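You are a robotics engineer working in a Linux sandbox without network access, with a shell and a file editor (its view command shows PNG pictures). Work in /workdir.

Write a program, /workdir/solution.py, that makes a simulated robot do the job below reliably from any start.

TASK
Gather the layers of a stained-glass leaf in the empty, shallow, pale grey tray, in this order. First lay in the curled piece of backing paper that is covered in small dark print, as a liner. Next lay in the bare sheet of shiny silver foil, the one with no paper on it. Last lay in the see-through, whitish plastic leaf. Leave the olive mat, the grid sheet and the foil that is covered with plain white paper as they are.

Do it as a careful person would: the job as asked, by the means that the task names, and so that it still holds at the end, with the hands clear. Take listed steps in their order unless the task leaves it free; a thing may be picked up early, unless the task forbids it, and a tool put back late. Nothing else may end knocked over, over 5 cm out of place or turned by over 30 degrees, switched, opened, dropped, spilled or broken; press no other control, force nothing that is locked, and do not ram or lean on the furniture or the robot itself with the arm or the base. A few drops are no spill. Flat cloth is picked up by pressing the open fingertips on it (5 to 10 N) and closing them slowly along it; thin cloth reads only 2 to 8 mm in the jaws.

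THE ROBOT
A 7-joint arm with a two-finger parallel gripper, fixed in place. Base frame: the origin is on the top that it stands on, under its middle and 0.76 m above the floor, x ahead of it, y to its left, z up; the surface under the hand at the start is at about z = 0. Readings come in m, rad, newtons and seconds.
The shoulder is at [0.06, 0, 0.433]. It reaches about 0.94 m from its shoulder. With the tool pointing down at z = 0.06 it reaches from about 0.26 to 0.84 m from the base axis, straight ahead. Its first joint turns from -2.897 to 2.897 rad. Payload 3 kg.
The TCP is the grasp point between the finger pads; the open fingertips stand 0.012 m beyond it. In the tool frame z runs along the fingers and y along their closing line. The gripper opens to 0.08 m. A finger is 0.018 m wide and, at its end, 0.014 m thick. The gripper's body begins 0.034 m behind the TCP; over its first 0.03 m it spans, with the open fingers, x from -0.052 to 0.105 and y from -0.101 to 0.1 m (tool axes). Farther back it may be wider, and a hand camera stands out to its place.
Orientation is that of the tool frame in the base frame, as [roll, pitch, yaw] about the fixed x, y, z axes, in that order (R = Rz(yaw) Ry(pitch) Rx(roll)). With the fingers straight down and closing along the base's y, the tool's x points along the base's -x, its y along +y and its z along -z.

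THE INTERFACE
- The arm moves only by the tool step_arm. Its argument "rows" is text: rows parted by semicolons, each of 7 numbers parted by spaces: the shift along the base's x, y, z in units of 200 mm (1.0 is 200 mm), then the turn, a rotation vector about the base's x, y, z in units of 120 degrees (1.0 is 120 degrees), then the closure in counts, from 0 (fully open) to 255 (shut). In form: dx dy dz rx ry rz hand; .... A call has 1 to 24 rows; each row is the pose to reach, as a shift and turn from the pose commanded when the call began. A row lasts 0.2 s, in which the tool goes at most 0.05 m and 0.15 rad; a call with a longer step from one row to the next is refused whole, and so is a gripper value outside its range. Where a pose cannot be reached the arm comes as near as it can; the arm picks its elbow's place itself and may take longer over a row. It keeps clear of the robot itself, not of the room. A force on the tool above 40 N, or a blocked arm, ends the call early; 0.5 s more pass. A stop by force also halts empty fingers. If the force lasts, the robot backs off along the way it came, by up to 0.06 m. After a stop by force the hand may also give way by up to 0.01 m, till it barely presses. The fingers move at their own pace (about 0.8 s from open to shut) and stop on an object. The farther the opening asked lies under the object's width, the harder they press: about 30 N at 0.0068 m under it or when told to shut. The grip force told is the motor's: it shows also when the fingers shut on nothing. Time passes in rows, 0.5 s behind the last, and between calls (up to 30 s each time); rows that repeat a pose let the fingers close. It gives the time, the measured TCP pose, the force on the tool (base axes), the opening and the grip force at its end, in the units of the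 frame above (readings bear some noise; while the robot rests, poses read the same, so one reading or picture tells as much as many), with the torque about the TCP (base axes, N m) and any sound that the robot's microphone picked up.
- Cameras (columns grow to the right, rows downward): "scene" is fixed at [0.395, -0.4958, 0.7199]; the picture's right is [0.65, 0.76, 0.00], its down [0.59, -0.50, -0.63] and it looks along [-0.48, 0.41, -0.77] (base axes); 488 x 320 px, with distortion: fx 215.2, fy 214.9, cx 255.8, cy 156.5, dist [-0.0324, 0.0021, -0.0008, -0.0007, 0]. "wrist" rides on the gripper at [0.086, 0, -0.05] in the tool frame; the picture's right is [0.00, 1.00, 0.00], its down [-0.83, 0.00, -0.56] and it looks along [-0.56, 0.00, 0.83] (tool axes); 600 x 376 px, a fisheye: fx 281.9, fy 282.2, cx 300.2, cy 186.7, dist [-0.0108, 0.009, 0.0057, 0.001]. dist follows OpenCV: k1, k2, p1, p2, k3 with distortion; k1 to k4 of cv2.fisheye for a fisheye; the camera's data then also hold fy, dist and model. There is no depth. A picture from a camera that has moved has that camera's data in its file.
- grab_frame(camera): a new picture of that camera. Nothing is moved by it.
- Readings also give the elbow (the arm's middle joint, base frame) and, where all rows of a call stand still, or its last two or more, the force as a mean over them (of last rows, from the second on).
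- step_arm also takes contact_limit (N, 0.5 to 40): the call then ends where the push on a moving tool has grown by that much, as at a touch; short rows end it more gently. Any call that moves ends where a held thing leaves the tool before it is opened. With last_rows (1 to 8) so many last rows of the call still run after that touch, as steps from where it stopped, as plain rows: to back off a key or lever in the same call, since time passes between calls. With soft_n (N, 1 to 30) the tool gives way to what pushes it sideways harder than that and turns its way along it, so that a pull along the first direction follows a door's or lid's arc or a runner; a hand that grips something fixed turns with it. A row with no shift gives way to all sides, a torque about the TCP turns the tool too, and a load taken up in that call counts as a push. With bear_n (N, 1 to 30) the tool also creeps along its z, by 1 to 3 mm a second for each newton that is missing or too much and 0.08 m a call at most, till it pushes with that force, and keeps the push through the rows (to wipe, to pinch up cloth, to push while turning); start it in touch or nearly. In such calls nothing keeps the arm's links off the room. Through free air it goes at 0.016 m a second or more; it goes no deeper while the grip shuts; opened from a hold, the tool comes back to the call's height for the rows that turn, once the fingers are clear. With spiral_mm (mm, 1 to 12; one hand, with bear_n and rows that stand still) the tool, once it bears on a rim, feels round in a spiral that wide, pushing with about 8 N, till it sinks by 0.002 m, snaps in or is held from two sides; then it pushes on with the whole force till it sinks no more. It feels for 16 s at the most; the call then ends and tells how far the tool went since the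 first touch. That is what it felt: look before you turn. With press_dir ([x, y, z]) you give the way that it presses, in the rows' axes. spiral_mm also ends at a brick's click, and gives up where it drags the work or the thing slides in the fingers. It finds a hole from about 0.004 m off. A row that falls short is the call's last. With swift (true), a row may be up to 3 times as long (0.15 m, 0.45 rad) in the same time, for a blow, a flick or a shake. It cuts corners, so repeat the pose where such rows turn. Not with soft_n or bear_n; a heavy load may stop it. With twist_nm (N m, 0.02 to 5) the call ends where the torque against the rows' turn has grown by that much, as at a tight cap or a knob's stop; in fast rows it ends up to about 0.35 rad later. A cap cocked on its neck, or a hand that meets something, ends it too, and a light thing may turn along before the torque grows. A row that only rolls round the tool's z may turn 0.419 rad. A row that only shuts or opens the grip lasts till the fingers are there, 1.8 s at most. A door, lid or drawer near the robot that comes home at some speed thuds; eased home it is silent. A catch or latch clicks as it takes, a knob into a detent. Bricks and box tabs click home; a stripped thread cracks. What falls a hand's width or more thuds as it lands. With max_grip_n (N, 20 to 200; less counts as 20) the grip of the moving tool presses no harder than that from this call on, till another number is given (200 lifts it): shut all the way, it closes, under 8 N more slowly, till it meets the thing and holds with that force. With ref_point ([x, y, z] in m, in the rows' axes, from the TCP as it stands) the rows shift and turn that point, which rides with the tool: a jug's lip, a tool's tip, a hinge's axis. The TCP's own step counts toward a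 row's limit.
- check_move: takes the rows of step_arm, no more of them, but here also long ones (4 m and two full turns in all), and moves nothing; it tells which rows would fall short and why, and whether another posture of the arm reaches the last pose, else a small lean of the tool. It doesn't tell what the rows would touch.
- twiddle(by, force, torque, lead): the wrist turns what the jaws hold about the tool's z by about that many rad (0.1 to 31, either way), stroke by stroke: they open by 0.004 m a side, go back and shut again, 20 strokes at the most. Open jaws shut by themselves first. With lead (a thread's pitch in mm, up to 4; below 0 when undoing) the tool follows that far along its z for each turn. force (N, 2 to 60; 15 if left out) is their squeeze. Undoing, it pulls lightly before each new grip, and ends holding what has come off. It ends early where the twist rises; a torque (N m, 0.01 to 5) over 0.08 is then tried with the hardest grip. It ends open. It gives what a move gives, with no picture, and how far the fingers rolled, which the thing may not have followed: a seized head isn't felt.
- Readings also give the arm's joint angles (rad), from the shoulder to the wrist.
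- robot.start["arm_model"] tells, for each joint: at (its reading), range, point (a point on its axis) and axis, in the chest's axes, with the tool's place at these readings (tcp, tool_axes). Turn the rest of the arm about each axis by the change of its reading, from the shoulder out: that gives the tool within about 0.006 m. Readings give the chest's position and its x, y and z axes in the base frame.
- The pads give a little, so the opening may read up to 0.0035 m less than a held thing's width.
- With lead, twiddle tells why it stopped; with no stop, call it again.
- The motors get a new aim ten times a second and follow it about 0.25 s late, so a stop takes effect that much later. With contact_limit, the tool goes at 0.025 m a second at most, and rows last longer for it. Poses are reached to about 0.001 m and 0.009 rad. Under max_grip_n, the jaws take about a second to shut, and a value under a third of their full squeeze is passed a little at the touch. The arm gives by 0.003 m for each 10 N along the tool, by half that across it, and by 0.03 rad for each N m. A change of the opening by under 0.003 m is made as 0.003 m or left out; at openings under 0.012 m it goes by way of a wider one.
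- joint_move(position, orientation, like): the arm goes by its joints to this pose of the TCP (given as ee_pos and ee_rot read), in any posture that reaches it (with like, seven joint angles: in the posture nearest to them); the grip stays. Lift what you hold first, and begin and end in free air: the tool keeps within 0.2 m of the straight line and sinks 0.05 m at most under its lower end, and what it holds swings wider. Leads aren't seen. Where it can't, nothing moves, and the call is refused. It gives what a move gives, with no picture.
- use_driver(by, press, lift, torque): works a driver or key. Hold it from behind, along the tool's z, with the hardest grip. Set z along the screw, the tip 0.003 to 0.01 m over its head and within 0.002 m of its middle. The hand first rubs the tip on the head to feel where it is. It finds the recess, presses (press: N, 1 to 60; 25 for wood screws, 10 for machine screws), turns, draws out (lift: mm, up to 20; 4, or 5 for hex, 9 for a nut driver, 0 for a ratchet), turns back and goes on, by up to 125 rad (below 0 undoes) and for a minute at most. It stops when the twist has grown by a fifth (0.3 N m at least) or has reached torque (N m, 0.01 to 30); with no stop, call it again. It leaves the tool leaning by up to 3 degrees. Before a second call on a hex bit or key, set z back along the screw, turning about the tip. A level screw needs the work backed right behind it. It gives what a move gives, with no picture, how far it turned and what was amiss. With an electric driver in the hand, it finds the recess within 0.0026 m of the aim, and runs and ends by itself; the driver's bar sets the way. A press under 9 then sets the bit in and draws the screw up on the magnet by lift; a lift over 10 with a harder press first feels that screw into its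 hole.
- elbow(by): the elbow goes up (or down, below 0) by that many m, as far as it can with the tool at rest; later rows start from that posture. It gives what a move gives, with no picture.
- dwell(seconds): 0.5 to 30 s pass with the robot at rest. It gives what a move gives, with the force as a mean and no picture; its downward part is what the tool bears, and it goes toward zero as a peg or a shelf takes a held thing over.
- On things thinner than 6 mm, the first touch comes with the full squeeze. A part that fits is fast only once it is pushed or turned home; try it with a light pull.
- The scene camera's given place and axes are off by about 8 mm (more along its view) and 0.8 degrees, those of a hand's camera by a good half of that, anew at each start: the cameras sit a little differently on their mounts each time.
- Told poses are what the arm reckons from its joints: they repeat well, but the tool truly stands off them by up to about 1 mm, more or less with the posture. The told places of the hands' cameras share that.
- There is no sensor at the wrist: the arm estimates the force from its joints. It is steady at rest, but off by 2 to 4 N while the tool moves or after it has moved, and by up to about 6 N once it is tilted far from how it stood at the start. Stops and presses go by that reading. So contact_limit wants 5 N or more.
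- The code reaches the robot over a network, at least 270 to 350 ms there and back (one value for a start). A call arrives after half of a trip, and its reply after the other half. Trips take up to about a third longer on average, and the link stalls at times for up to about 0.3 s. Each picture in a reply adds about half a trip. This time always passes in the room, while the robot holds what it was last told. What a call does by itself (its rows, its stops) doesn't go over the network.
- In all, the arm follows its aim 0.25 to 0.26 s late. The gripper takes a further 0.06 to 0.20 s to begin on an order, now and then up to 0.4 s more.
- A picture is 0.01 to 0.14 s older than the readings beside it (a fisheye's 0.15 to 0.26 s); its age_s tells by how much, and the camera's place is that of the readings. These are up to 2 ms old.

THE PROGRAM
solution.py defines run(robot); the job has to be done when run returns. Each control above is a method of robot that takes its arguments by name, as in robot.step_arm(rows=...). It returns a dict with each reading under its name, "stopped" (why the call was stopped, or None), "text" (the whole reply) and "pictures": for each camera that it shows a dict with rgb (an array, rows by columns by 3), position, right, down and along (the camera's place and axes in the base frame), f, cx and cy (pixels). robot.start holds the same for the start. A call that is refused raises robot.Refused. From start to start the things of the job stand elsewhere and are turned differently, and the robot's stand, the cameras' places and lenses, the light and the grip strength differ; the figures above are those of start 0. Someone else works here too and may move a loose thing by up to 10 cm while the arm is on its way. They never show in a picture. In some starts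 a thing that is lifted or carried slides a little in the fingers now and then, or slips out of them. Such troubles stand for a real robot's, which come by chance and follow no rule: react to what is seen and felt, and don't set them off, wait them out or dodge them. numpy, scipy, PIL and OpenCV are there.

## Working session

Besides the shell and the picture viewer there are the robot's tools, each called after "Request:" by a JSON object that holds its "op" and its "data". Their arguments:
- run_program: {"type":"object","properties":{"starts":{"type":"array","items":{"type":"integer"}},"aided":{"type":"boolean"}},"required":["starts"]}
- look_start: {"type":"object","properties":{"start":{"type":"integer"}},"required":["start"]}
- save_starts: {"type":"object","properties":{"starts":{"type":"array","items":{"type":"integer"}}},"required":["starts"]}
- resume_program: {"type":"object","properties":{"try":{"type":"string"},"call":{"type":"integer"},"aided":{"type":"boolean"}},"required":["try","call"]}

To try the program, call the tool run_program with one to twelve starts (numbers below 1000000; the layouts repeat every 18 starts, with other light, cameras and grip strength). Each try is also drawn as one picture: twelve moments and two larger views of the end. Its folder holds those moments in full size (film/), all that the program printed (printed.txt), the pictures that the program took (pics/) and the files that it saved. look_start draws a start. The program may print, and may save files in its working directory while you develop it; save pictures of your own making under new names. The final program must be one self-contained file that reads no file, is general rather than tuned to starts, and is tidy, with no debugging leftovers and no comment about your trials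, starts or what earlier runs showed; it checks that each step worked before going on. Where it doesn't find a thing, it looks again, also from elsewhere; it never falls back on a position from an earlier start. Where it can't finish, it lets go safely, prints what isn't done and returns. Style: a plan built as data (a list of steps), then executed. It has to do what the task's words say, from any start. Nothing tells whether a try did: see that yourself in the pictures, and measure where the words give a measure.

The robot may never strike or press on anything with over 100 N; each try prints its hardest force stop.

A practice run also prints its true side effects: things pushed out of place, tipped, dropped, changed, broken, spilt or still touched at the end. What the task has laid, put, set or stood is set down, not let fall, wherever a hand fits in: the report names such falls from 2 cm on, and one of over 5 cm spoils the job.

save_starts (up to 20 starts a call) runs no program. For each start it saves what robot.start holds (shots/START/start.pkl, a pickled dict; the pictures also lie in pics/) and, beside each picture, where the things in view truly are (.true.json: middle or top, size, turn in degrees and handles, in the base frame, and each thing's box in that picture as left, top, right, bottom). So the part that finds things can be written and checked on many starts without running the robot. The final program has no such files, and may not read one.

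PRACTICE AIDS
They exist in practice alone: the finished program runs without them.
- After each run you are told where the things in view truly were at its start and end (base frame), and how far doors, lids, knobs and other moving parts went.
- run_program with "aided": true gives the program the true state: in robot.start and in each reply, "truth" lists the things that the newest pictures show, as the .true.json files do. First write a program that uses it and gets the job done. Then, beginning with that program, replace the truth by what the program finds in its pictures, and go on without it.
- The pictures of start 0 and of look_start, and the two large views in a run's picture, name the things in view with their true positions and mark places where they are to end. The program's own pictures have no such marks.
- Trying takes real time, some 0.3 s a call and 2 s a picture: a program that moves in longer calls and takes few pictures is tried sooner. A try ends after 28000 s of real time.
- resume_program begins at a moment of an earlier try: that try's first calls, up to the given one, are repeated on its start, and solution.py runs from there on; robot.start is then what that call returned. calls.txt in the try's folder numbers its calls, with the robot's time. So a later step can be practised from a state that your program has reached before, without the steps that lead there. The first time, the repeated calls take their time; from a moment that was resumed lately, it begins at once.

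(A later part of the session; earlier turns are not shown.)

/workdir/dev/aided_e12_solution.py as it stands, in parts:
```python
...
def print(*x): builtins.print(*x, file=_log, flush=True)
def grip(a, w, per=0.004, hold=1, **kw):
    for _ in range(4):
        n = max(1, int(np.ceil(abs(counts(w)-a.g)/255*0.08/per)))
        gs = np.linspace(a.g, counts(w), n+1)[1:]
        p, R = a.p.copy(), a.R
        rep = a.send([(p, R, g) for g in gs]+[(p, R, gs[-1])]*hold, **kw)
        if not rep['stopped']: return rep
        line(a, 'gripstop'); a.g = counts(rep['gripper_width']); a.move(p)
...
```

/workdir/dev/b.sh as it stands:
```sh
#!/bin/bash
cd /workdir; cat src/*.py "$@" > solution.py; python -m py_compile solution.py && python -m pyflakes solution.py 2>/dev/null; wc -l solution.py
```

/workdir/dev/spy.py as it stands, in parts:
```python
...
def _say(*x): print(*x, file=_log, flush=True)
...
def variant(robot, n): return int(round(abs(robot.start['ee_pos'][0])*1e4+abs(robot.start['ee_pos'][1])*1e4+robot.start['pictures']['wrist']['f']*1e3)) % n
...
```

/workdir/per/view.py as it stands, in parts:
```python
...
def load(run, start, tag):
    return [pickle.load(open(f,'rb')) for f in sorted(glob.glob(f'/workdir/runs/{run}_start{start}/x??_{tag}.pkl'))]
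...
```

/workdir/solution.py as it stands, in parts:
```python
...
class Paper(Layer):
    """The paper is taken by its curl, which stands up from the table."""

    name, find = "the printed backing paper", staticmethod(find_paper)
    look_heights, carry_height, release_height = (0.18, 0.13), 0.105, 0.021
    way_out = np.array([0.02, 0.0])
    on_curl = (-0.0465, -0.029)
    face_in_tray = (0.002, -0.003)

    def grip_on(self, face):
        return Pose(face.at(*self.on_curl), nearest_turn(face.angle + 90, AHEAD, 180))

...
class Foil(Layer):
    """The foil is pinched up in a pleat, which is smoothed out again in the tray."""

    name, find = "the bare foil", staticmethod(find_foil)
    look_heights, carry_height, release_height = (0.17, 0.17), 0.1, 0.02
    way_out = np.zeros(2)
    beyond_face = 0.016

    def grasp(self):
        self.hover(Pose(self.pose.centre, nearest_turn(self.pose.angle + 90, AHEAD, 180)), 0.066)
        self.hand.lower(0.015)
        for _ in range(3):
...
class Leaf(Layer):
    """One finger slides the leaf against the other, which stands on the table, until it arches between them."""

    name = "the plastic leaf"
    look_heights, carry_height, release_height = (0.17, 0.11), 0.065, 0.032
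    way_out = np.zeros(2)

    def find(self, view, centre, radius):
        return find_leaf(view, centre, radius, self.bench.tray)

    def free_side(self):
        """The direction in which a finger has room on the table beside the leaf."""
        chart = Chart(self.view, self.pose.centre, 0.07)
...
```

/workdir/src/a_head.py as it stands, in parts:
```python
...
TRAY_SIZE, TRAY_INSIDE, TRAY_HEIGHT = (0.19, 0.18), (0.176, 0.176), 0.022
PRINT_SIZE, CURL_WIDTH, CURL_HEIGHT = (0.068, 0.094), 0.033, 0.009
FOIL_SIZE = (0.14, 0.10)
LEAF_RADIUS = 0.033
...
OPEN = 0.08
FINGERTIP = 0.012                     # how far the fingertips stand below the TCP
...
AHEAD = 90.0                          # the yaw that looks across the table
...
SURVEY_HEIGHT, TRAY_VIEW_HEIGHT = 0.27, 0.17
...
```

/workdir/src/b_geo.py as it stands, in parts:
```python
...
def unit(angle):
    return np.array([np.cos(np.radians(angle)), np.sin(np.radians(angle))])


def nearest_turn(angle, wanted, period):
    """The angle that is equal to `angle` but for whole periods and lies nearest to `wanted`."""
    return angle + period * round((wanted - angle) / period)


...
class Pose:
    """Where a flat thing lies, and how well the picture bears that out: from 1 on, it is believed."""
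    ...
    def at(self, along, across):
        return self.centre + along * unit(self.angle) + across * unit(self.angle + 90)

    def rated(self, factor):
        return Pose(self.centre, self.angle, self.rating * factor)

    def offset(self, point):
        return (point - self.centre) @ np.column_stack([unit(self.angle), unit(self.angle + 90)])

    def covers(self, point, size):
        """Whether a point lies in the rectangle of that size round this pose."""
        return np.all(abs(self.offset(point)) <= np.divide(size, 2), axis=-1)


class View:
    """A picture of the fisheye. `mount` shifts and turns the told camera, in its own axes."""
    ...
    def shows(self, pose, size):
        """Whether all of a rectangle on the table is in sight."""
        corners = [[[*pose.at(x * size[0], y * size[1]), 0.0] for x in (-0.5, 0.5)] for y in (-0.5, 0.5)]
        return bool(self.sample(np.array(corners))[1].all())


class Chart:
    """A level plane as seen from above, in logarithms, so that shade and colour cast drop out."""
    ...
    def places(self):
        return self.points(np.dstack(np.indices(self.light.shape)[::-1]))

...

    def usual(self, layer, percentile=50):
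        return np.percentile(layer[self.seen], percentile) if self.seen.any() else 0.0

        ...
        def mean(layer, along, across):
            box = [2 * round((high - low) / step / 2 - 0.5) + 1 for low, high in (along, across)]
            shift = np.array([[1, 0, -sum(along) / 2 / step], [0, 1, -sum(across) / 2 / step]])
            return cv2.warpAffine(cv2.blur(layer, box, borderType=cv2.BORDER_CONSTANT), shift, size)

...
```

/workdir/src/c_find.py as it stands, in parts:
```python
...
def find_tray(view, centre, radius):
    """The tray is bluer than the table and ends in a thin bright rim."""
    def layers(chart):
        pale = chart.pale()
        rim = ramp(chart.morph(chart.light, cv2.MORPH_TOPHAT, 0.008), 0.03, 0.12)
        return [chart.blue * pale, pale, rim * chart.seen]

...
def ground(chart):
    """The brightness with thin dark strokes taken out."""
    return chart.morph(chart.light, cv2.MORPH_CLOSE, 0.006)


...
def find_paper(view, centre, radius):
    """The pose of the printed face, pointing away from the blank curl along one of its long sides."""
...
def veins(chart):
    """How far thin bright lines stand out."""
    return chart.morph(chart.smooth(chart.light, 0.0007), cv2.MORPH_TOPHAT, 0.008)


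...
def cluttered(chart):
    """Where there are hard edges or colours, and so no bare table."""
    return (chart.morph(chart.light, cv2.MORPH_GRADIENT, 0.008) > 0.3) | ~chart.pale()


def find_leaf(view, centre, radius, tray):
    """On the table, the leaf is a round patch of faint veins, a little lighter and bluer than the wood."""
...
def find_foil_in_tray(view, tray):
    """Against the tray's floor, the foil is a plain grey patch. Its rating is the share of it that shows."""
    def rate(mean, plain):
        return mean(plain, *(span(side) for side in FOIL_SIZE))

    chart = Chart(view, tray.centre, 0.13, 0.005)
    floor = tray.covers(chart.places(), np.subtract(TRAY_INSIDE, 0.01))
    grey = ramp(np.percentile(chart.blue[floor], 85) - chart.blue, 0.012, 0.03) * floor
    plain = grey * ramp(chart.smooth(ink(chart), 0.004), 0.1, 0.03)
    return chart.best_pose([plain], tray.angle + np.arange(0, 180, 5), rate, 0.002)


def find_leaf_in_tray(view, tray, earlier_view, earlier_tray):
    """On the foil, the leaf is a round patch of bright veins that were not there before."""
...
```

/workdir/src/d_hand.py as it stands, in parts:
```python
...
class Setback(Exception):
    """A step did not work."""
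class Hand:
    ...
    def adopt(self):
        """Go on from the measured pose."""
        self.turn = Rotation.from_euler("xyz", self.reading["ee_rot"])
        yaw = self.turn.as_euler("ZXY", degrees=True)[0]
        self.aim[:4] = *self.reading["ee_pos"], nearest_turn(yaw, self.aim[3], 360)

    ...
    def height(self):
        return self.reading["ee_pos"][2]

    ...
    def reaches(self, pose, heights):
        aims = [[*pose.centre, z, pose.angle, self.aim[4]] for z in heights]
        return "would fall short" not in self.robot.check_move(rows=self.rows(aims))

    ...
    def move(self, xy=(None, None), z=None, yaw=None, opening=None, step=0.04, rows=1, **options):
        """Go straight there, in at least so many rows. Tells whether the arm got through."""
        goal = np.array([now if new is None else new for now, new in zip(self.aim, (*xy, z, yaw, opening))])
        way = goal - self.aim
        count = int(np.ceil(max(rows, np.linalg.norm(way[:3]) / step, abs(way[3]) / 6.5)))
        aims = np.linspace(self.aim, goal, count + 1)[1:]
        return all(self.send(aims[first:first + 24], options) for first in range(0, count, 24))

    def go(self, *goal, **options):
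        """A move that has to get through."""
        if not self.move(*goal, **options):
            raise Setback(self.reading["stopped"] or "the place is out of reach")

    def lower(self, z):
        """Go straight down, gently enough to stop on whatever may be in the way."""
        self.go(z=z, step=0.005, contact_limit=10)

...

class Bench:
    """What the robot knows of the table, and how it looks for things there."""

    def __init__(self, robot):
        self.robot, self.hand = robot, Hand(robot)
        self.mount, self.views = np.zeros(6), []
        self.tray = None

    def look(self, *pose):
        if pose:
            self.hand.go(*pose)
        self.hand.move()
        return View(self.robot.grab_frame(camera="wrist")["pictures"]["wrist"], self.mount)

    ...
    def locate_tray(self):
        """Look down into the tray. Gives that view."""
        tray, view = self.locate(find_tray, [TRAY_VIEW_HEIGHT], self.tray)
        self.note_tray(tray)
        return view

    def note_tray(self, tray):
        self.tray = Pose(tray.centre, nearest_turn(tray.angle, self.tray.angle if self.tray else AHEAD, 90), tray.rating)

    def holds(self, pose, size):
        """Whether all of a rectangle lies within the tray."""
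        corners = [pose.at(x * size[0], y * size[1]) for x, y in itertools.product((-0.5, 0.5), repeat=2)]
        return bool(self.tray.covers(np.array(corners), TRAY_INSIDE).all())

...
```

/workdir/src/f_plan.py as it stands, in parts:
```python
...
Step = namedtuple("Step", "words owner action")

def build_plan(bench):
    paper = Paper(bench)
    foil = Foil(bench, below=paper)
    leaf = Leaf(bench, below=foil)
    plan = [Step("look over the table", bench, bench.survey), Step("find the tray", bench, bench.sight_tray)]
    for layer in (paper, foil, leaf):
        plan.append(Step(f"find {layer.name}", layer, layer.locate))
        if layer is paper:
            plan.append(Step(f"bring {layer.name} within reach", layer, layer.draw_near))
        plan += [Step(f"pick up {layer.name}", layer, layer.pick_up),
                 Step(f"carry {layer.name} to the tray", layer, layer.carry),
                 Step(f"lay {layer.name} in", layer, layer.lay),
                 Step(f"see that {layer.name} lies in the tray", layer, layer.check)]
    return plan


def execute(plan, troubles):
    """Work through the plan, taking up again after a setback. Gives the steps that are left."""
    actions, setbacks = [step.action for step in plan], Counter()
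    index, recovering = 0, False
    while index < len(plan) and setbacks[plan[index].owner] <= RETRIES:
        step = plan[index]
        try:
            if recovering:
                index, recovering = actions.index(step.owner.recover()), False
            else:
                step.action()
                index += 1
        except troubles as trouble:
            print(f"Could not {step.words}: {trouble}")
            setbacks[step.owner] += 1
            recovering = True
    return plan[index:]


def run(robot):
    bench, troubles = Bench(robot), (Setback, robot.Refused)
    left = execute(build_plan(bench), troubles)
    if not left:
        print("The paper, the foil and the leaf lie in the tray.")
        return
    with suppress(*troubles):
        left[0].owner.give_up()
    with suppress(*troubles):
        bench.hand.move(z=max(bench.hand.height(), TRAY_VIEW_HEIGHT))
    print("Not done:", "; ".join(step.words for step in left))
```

```bash
cd /workdir; cat > src/e_layers.py <<'E'
# ---------------------------------------------------------------- the layers

class Layer:
    """A sheet on its way into the tray.

    `pose` is where it was last seen. `grip` is the hand's pose where it took the sheet, for as long
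    as the sheet may be in the jaws, and `goal` the hand's pose for laying it in. `spot` is where it
    came to lie, in the tray's axes.
    """

    way_out = np.zeros(2)

    def __init__(self, bench, below=None):
        self.bench, self.hand, self.below = bench, bench.hand, below
        self.pose = self.view = self.grip = self.goal = self.tray = self.spot = None

    def locate(self):
        self.pose, self.view = self.bench.locate(self.find, self.look_heights, self.pose)

    def reach_down(self, grip, opening, z):
        self.hand.go(grip.centre, 0.06, grip.angle, opening)
        self.hand.lower(z)
        self.grip = grip

    def left_behind(self, view):
        return self.find(view, self.pose.centre, 0.1).rating >= 1

    def pick_up(self):
        self.grasp()
        self.hand.go(self.hand.pose().centre + self.way_out, self.carry_height, step=0.02)
        view = self.bench.look()
        if self.left_behind(view) or not self.in_hand(view):
            raise Setback("it did not come along")

    def carry(self):
        """Bring the sheet over its place, following the tray if that has been moved."""
        for _ in range(4):
            self.goal = self.goal_in(self.bench.tray)
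            self.hand.go(self.goal.centre, yaw=self.goal.angle)
            view = self.bench.look(self.goal.centre, self.carry_height)
            if not self.in_hand(view):
                raise Setback("it does not show in the hand")
            if self.bench.tray_stays(view):
                self.goal = self.goal_in(self.bench.tray)
                return
            self.hand.go(z=TRAY_VIEW_HEIGHT)
            self.bench.locate_tray()
        raise Setback("the tray does not stay in sight")

    def set_down(self, pose):
        self.hand.go(pose.centre, yaw=pose.angle, step=0.02)
        self.hand.lower(self.release_height)
        self.release()
        self.grip = None

    def lay(self):
        self.set_down(self.goal)

    def withdraw(self):
        self.hand.rise(0.07)
        self.hand.go(z=max(self.hand.aim[2], 0.1), opening=OPEN)

    def lies_in_tray(self):
        self.withdraw()
        self.view = self.bench.locate_tray()
        self.tray = self.bench.tray
        pose = self.find_in_tray()
        self.spot = self.tray.offset(pose.centre) if pose else None
        return pose is not None

    def check(self):
        if not self.lies_in_tray():
            self.goal = None
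            raise Setback("it does not show there")

    def recover(self):
        """Get clear after a setback, and give the step to go on with. In doubt, the jaws open low down."""
        self.hand.rise(self.carry_height)
        if self.grip:
            view = self.bench.look()
            if not self.left_behind(view):
                if self.in_hand(view):
                    return self.carry
                self.set_down(self.goal or self.grip)
        self.withdraw()
        carried, self.grip, self.goal = self.goal, None, None
        return self.check if carried and self.lies_in_tray() else self.locate

    def give_up(self):
        """Lay the sheet back where it came from."""
        self.hand.rise(self.carry_height)
        if self.grip:
            self.set_down(Pose(self.grip.centre + self.way_out, self.grip.angle))
        self.withdraw()


class Paper(Layer):
    """The paper is taken by its curl, which stands up from the table."""

    name, find = "the printed backing paper", staticmethod(find_paper)
    look_heights, carry_height, release_height = (0.18, 0.13), 0.105, 0.021
    way_out = np.array([0.02, 0.0])
    on_curl = (-0.0465, -0.029)

    def grip_on(self, face):
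        return Pose(face.at(*self.on_curl), nearest_turn(face.angle + 90, AHEAD, 180))

    def draw_near(self):
        """Where the curl lies too near the robot, hook one finger behind it and draw the paper out."""
        for _ in range(3):
            if self.hand.reaches(self.grip_on(self.pose), (0.06, 0.019)):
                return
            yaw = self.pose.angle + 158
            hook = Pose(self.pose.at(-0.078, 0.0) - OPEN / 2 * unit(yaw + 90), self.pose.angle)
            self.hand.go(hook.at(0.04, 0.0), 0.07, yaw, OPEN)
            self.hand.go(hook.centre, 0.035, step=0.02)
            self.hand.lower(0.018)
            self.hand.go(hook.at(0.036, -0.004), step=0.005)
            self.hand.go(z=0.04, step=0.01)
            self.locate()
        raise Setback("its curl stays out of reach")

    def grasp(self):
        self.reach_down(self.grip_on(self.pose), 0.055, 0.019)
        self.hand.persist(opening=0.006, rows=12)
        self.hand.persist(z=0.034, step=0.005)

    def in_hand(self, view):
        """Print shows just before one of the pads."""
        hand = self.hand.pose()
        chart = Chart(view, hand.centre, 0.04, self.hand.height() - FINGERTIP, 0.0005, whole=True)
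        strokes = ground(chart) - chart.light
        return any(chart.mean(strokes, Pose(hand.at(-0.014, side), hand.angle), (0.012, 0.022)) > 0.035
                   for side in (-0.012, 0.012))

    def goal_in(self, tray):
        """The curl goes to the near side, which leaves the flat face for the other layers."""
        face = Pose(tray.at(0.002, -0.002), tray.angle)
        return Pose(face.at(*self.on_curl), nearest_turn(face.angle + self.grip.angle - self.pose.angle, AHEAD, 360))

    def release(self):
        self.hand.persist(opening=0.043, rows=8)

    def find_in_tray(self):
        face = find_paper(self.view, self.tray.centre, 0.08)
        whole = Pose(face.at(-CURL_WIDTH / 2, 0.0), face.angle)
        inside = self.bench.tray_holds(whole, (PRINT_SIZE[0] + CURL_WIDTH, PRINT_SIZE[1]))
        return face if face.rating >= 0.8 and inside else None


class Foil(Layer):
    """The foil is pinched up in a pleat, which is smoothed out again in the tray."""

    name, find = "the bare foil", staticmethod(find_foil)
    look_heights, carry_height, release_height = (0.17, 0.17), 0.1, 0.02

    def grasp(self):
        self.reach_down(Pose(self.pose.centre, nearest_turn(self.pose.angle + 90, AHEAD, 180)), 0.066, 0.015)
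        self.hand.persist(z=self.hand.press(0.0028), opening=0.0, rows=12)
        self.hand.persist(z=0.026, step=0.005)

    def in_hand(self, view):
        """The pleat keeps the jaws from shutting."""
        return 0.0007 < self.hand.reading["gripper_width"] < 0.008

    def goal_in(self, tray):
        """The foil goes on the paper's face, clear of the curl and of the tray's walls."""
        room = np.subtract(TRAY_INSIDE, FOIL_SIZE[::-1]) / 2 - 0.012
        return Pose(tray.at(*np.clip(self.below.spot + [0.016, 0.0], -room, room)), tray.angle)

    def release(self):
        self.hand.persist(z=0.0175)
        self.hand.persist(opening=0.012, rows=2)

    def smooth(self):
        """Press the fingertips on both sides of the pleat and draw them apart."""
        self.hand.move(rows=8, bear_n=9)
        for opening in (0.03, 0.05):
            self.hand.move(opening=opening, rows=5, bear_n=9)

    def find_in_tray(self):
        foil = find_foil_in_tray(self.view, self.tray)
        return foil if foil.rating >= 1 else None


class Leaf(Layer):
    """One finger stands on the table; the other slides the leaf against it, until it arches between them."""

    name = "the plastic leaf"
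    look_heights, carry_height, release_height = (0.17, 0.11), 0.065, 0.032

    def find(self, view, centre, radius):
        return find_leaf(view, centre, radius, self.bench.tray)

    def free_side(self):
        """The direction in which a finger has room on the table beside the leaf."""
        chart = Chart(self.view, self.pose.centre, 0.07)
        taken = cluttered(chart) | self.bench.tray.covers(chart.places(), np.add(TRAY_SIZE, 0.004))

        def hindrance(side):
            finger = Pose(self.pose.centre + (LEAF_RADIUS + 0.01) * unit(side), side)
            return chart.mean(taken, finger, (0.02, 0.024)) + abs(side) / 500

        return min(range(-90, 91, 15), key=hindrance)

    def grasp(self):
        leaf = Pose(self.pose.centre, self.free_side())
        self.hand.roll = 0.5        # so that the standing finger touches first and the leaf cannot pass under it
        self.reach_down(Pose(leaf.at(0.0055, 0.0), leaf.angle + 90), 0.058, 0.015)
        self.hand.persist(leaf.at(0.0175, 0.0), self.hand.press(0.0034), opening=0.028, rows=5)
        self.hand.persist(z=0.024, step=0.004)
        self.hand.roll = 0.0

    def in_hand(self, view):
        """Veins show somewhere between the pads."""
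        hand = self.hand.pose()
        chart = Chart(view, hand.centre, 0.05, self.hand.height(), 0.0005, whole=True)
        lines = veins(chart)
        return any(chart.mean(lines, Pose(hand.at(along, 0.0), hand.angle), (0.012, 0.014)) > 0.03
                   for along in np.arange(-0.012, 0.025, 0.006))

    def goal_in(self, tray):
        """The leaf goes on the middle of the foil; it springs a little to the left as it is let go."""
        return Pose(tray.at(*(self.below.spot - [0.004, 0.007])), tray.angle)

    def release(self):
        """Only the finger at the leaf's edge gives way, so that the other drags nothing along."""
        self.hand.persist(self.hand.pose().at(0.0, -0.025), opening=0.078, rows=10)

    def find_in_tray(self):
        leaf = find_leaf_in_tray(self.view, self.tray, self.below.view, self.below.tray)
        return leaf if leaf.rating >= 1 and self.bench.tray_holds(leaf, (LEAF_RADIUS * 1.4,) * 2) else None


E
python - <<'E'
p='/workdir/src/d_hand.py'; s=open(p).read()
i=s.index('    def lower(self, z):'); j=s.index('class Bench:')
s=s[:i]+'''    def persist(self, *goal, **options):
        """A small move on the table, taken up again where the jolt of a fingertip or a sheet stops it."""
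        if not any(self.move(*goal, **options) for _ in range(3)):
            self.go(*goal, **options)

    def lower(self, z):
        """Go straight down, gently enough to stop on whatever may be in the way."""
        self.go(z=z, step=0.005, contact_limit=10)

    def press(self, give):
        """Set the fingertips on what lies just under them, so that the arm gives by that much. Gives the aim's z."""
        for _ in range(8):
            if abs(self.height() - give - self.aim[2]) < 0.0005:
                return self.aim[2]
            self.move(z=self.height() - give, step=0.002)
        raise Setback("the fingertips do not come to rest")

    def rise(self, z):
        """Go straight up to at least that height, leaving any contact slowly."""
        if self.height() < 0.04:
            self.persist(z=self.height() + 0.013, step=0.004)
            self.adopt()
        self.roll = 0.0
        self.move(z=max(self.aim[2], z), step=0.02)


'''+s[j:]
s=s.replace('''    def holds(self, pose, size):''','''    def tray_stays(self, view):
        """Whether a view bears out that the tray stands about where it did."""
        tray = find_tray(view, self.tray.centre, 0.12)
        stays = tray.rating > 0.6 and np.linalg.norm(tray.centre - self.tray.centre) < 0.015
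        if stays:
            self.note_tray(tray)
        return stays

    def tray_holds(self, pose, size):''')
open(p,'w').write(s)
p='/workdir/src/b_geo.py'; s=open(p).read()
s=s.replace('''    def usual(self''','''    def mean(self, layer, pose, size):
        return layer[pose.covers(self.places(), size)].mean()

    def usual(self''')
open(p,'w').write(s)
p='/workdir/src/c_find.py'; s=open(p).read()
s=s.replace(" Its rating is the share of it that shows.","").replace("np.arange(0, 180, 5), rate, 0.002)\n","np.arange(0, 180, 5), rate, 0.002).rated(1 / 0.4)\n")
open(p,'w').write(s)
p='/workdir/src/f_plan.py'; s=open(p).read()
i=s.index('def build_plan'); j=s.index('def execute')
s=s[:i]+'''def build_plan(bench):
    paper = Paper(bench)
    foil = Foil(bench, below=paper)
    leaf = Leaf(bench, below=foil)
    return [
        Step("look over the table", bench, bench.survey),
        Step("find the tray", bench, bench.sight_tray),

        Step("find the printed paper", paper, paper.locate),
        Step("bring the paper within reach", paper, paper.draw_near),
        Step("pick up the paper", paper, paper.pick_up),
        Step("carry the paper to the tray", paper, paper.carry),
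        Step("lay the paper in", paper, paper.lay),
        Step("see the paper lie in the tray", paper, paper.check),

        Step("find the bare foil", foil, foil.locate),
        Step("pick up the foil", foil, foil.pick_up),
        Step("carry the foil to the tray", foil, foil.carry),
        Step("lay the foil in", foil, foil.lay),
        Step("smooth the foil out", foil, foil.smooth),
        Step("see the foil lie in the tray", foil, foil.check),

        Step("find the plastic leaf", leaf, leaf.locate),
        Step("pick up the leaf", leaf, leaf.pick_up),
        Step("carry the leaf to the tray", leaf, leaf.carry),
        Step("lay the leaf in", leaf, leaf.lay),
        Step("see the leaf lie in the tray", leaf, leaf.check),
    ]


'''+s[j:]
s=s.replace('''    with suppress(*troubles):
        bench.hand.move(z=max(bench.hand.height(), TRAY_VIEW_HEIGHT))
''','')
open(p,'w').write(s)
p='/workdir/src/e_layers.py'; s=open(p).read()
s=s.replace('name, find = "the printed backing paper", staticmethod(find_paper)','find = staticmethod(find_paper)').replace('name, find = "the bare foil", staticmethod(find_foil)','find = staticmethod(find_foil)').replace('    name = "the plastic leaf"\n','')
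open(p,'w').write(s)
E
cat > dev/tw2.py <<'E'
def tweak(robot, spy):
    """Drop each layer once on the way, to try the recovery."""
    v = variant(robot, 4); _say('variant', v)
    orig = Layer.carry
    def carry(self):
        if not getattr(self, 'dropped', False):
            self.dropped = True
            g = self.goal_in(self.bench.tray); h = self.hand.pose()
            share = {Paper: (0.02, 0.3, 0.6, 0.97), Foil: (0.02, 0.15, 0.75, 0.97), Leaf: (0.02, 0.1, 0.5, 0.97)}[type(self)][v]
            w = self.hand.aim[4]
            self.hand.go(h.centre+(g.centre-h.centre)*share, yaw=h.angle+(g.angle-h.angle)*share)
            self.hand.move(opening=w+0.03, rows=3); self.hand.move(opening=w, rows=4); self.hand.move(opening=w)
            _say('DROPPED', share, self.hand.reading['gripper_width'])
            self.bench.look(); _say(spy.st(spy.key()))
        return orig(self)
    Layer.carry = carry
E
cat > per/h6.py <<'E'
exec(open('/workdir/per/t.py').read())
for tag,f,key in (('foil',find_foil,'flat foil'),('paper',find_paper,'printed')):
  o=[]
  for fn in sorted(glob.glob(f'/workdir/runs/017_start*/x*_pick_{tag}.pkl')):
    d=pickle.load(open(fn,'rb')); v=View(d['pic'],d['mount']); o.append(f"{f(v,np.array(d['ee_pos'][:2]),0.1).rating:.2f}")
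  print(tag,*o)
E
python per/h6.py; dev/b.sh dev/spy.py dev/tw2.py; python - <<'E'
import pickle
for s in range(1,18):
    st=pickle.load(open(f'/workdir/shots/{s}/start.pkl','rb'))
    print(s,int(round(abs(st['ee_pos'][0])*1e4+abs(st['ee_pos'][1])*1e4+st['pictures']['wrist']['f']*1e3))%4,end='; ')
E
```

```text
foil 0.00 0.00 0.00 0.00 0.00 0.00 0.00 0.00 0.00
paper 0.00 0.00 0.00 0.00 0.00 0.00 0.00 0.00 0.00
979 solution.py
1 2; 2 0; 3 2; 4 1; 5 1; 6 1; 7 0; 8 1; 9 0; 10 3; 11 3; 12 1; 13 1; 14 1; 15 3; 16 1; 17 3; 
```

```bash
cd /workdir; sed -i "s/    orig = Layer.carry/    globals()['RETRIES'] = 1\n    orig = Layer.carry/" dev/tw2.py; dev/b.sh dev/spy.py dev/tw2.py
```

```text
980 solution.py
```

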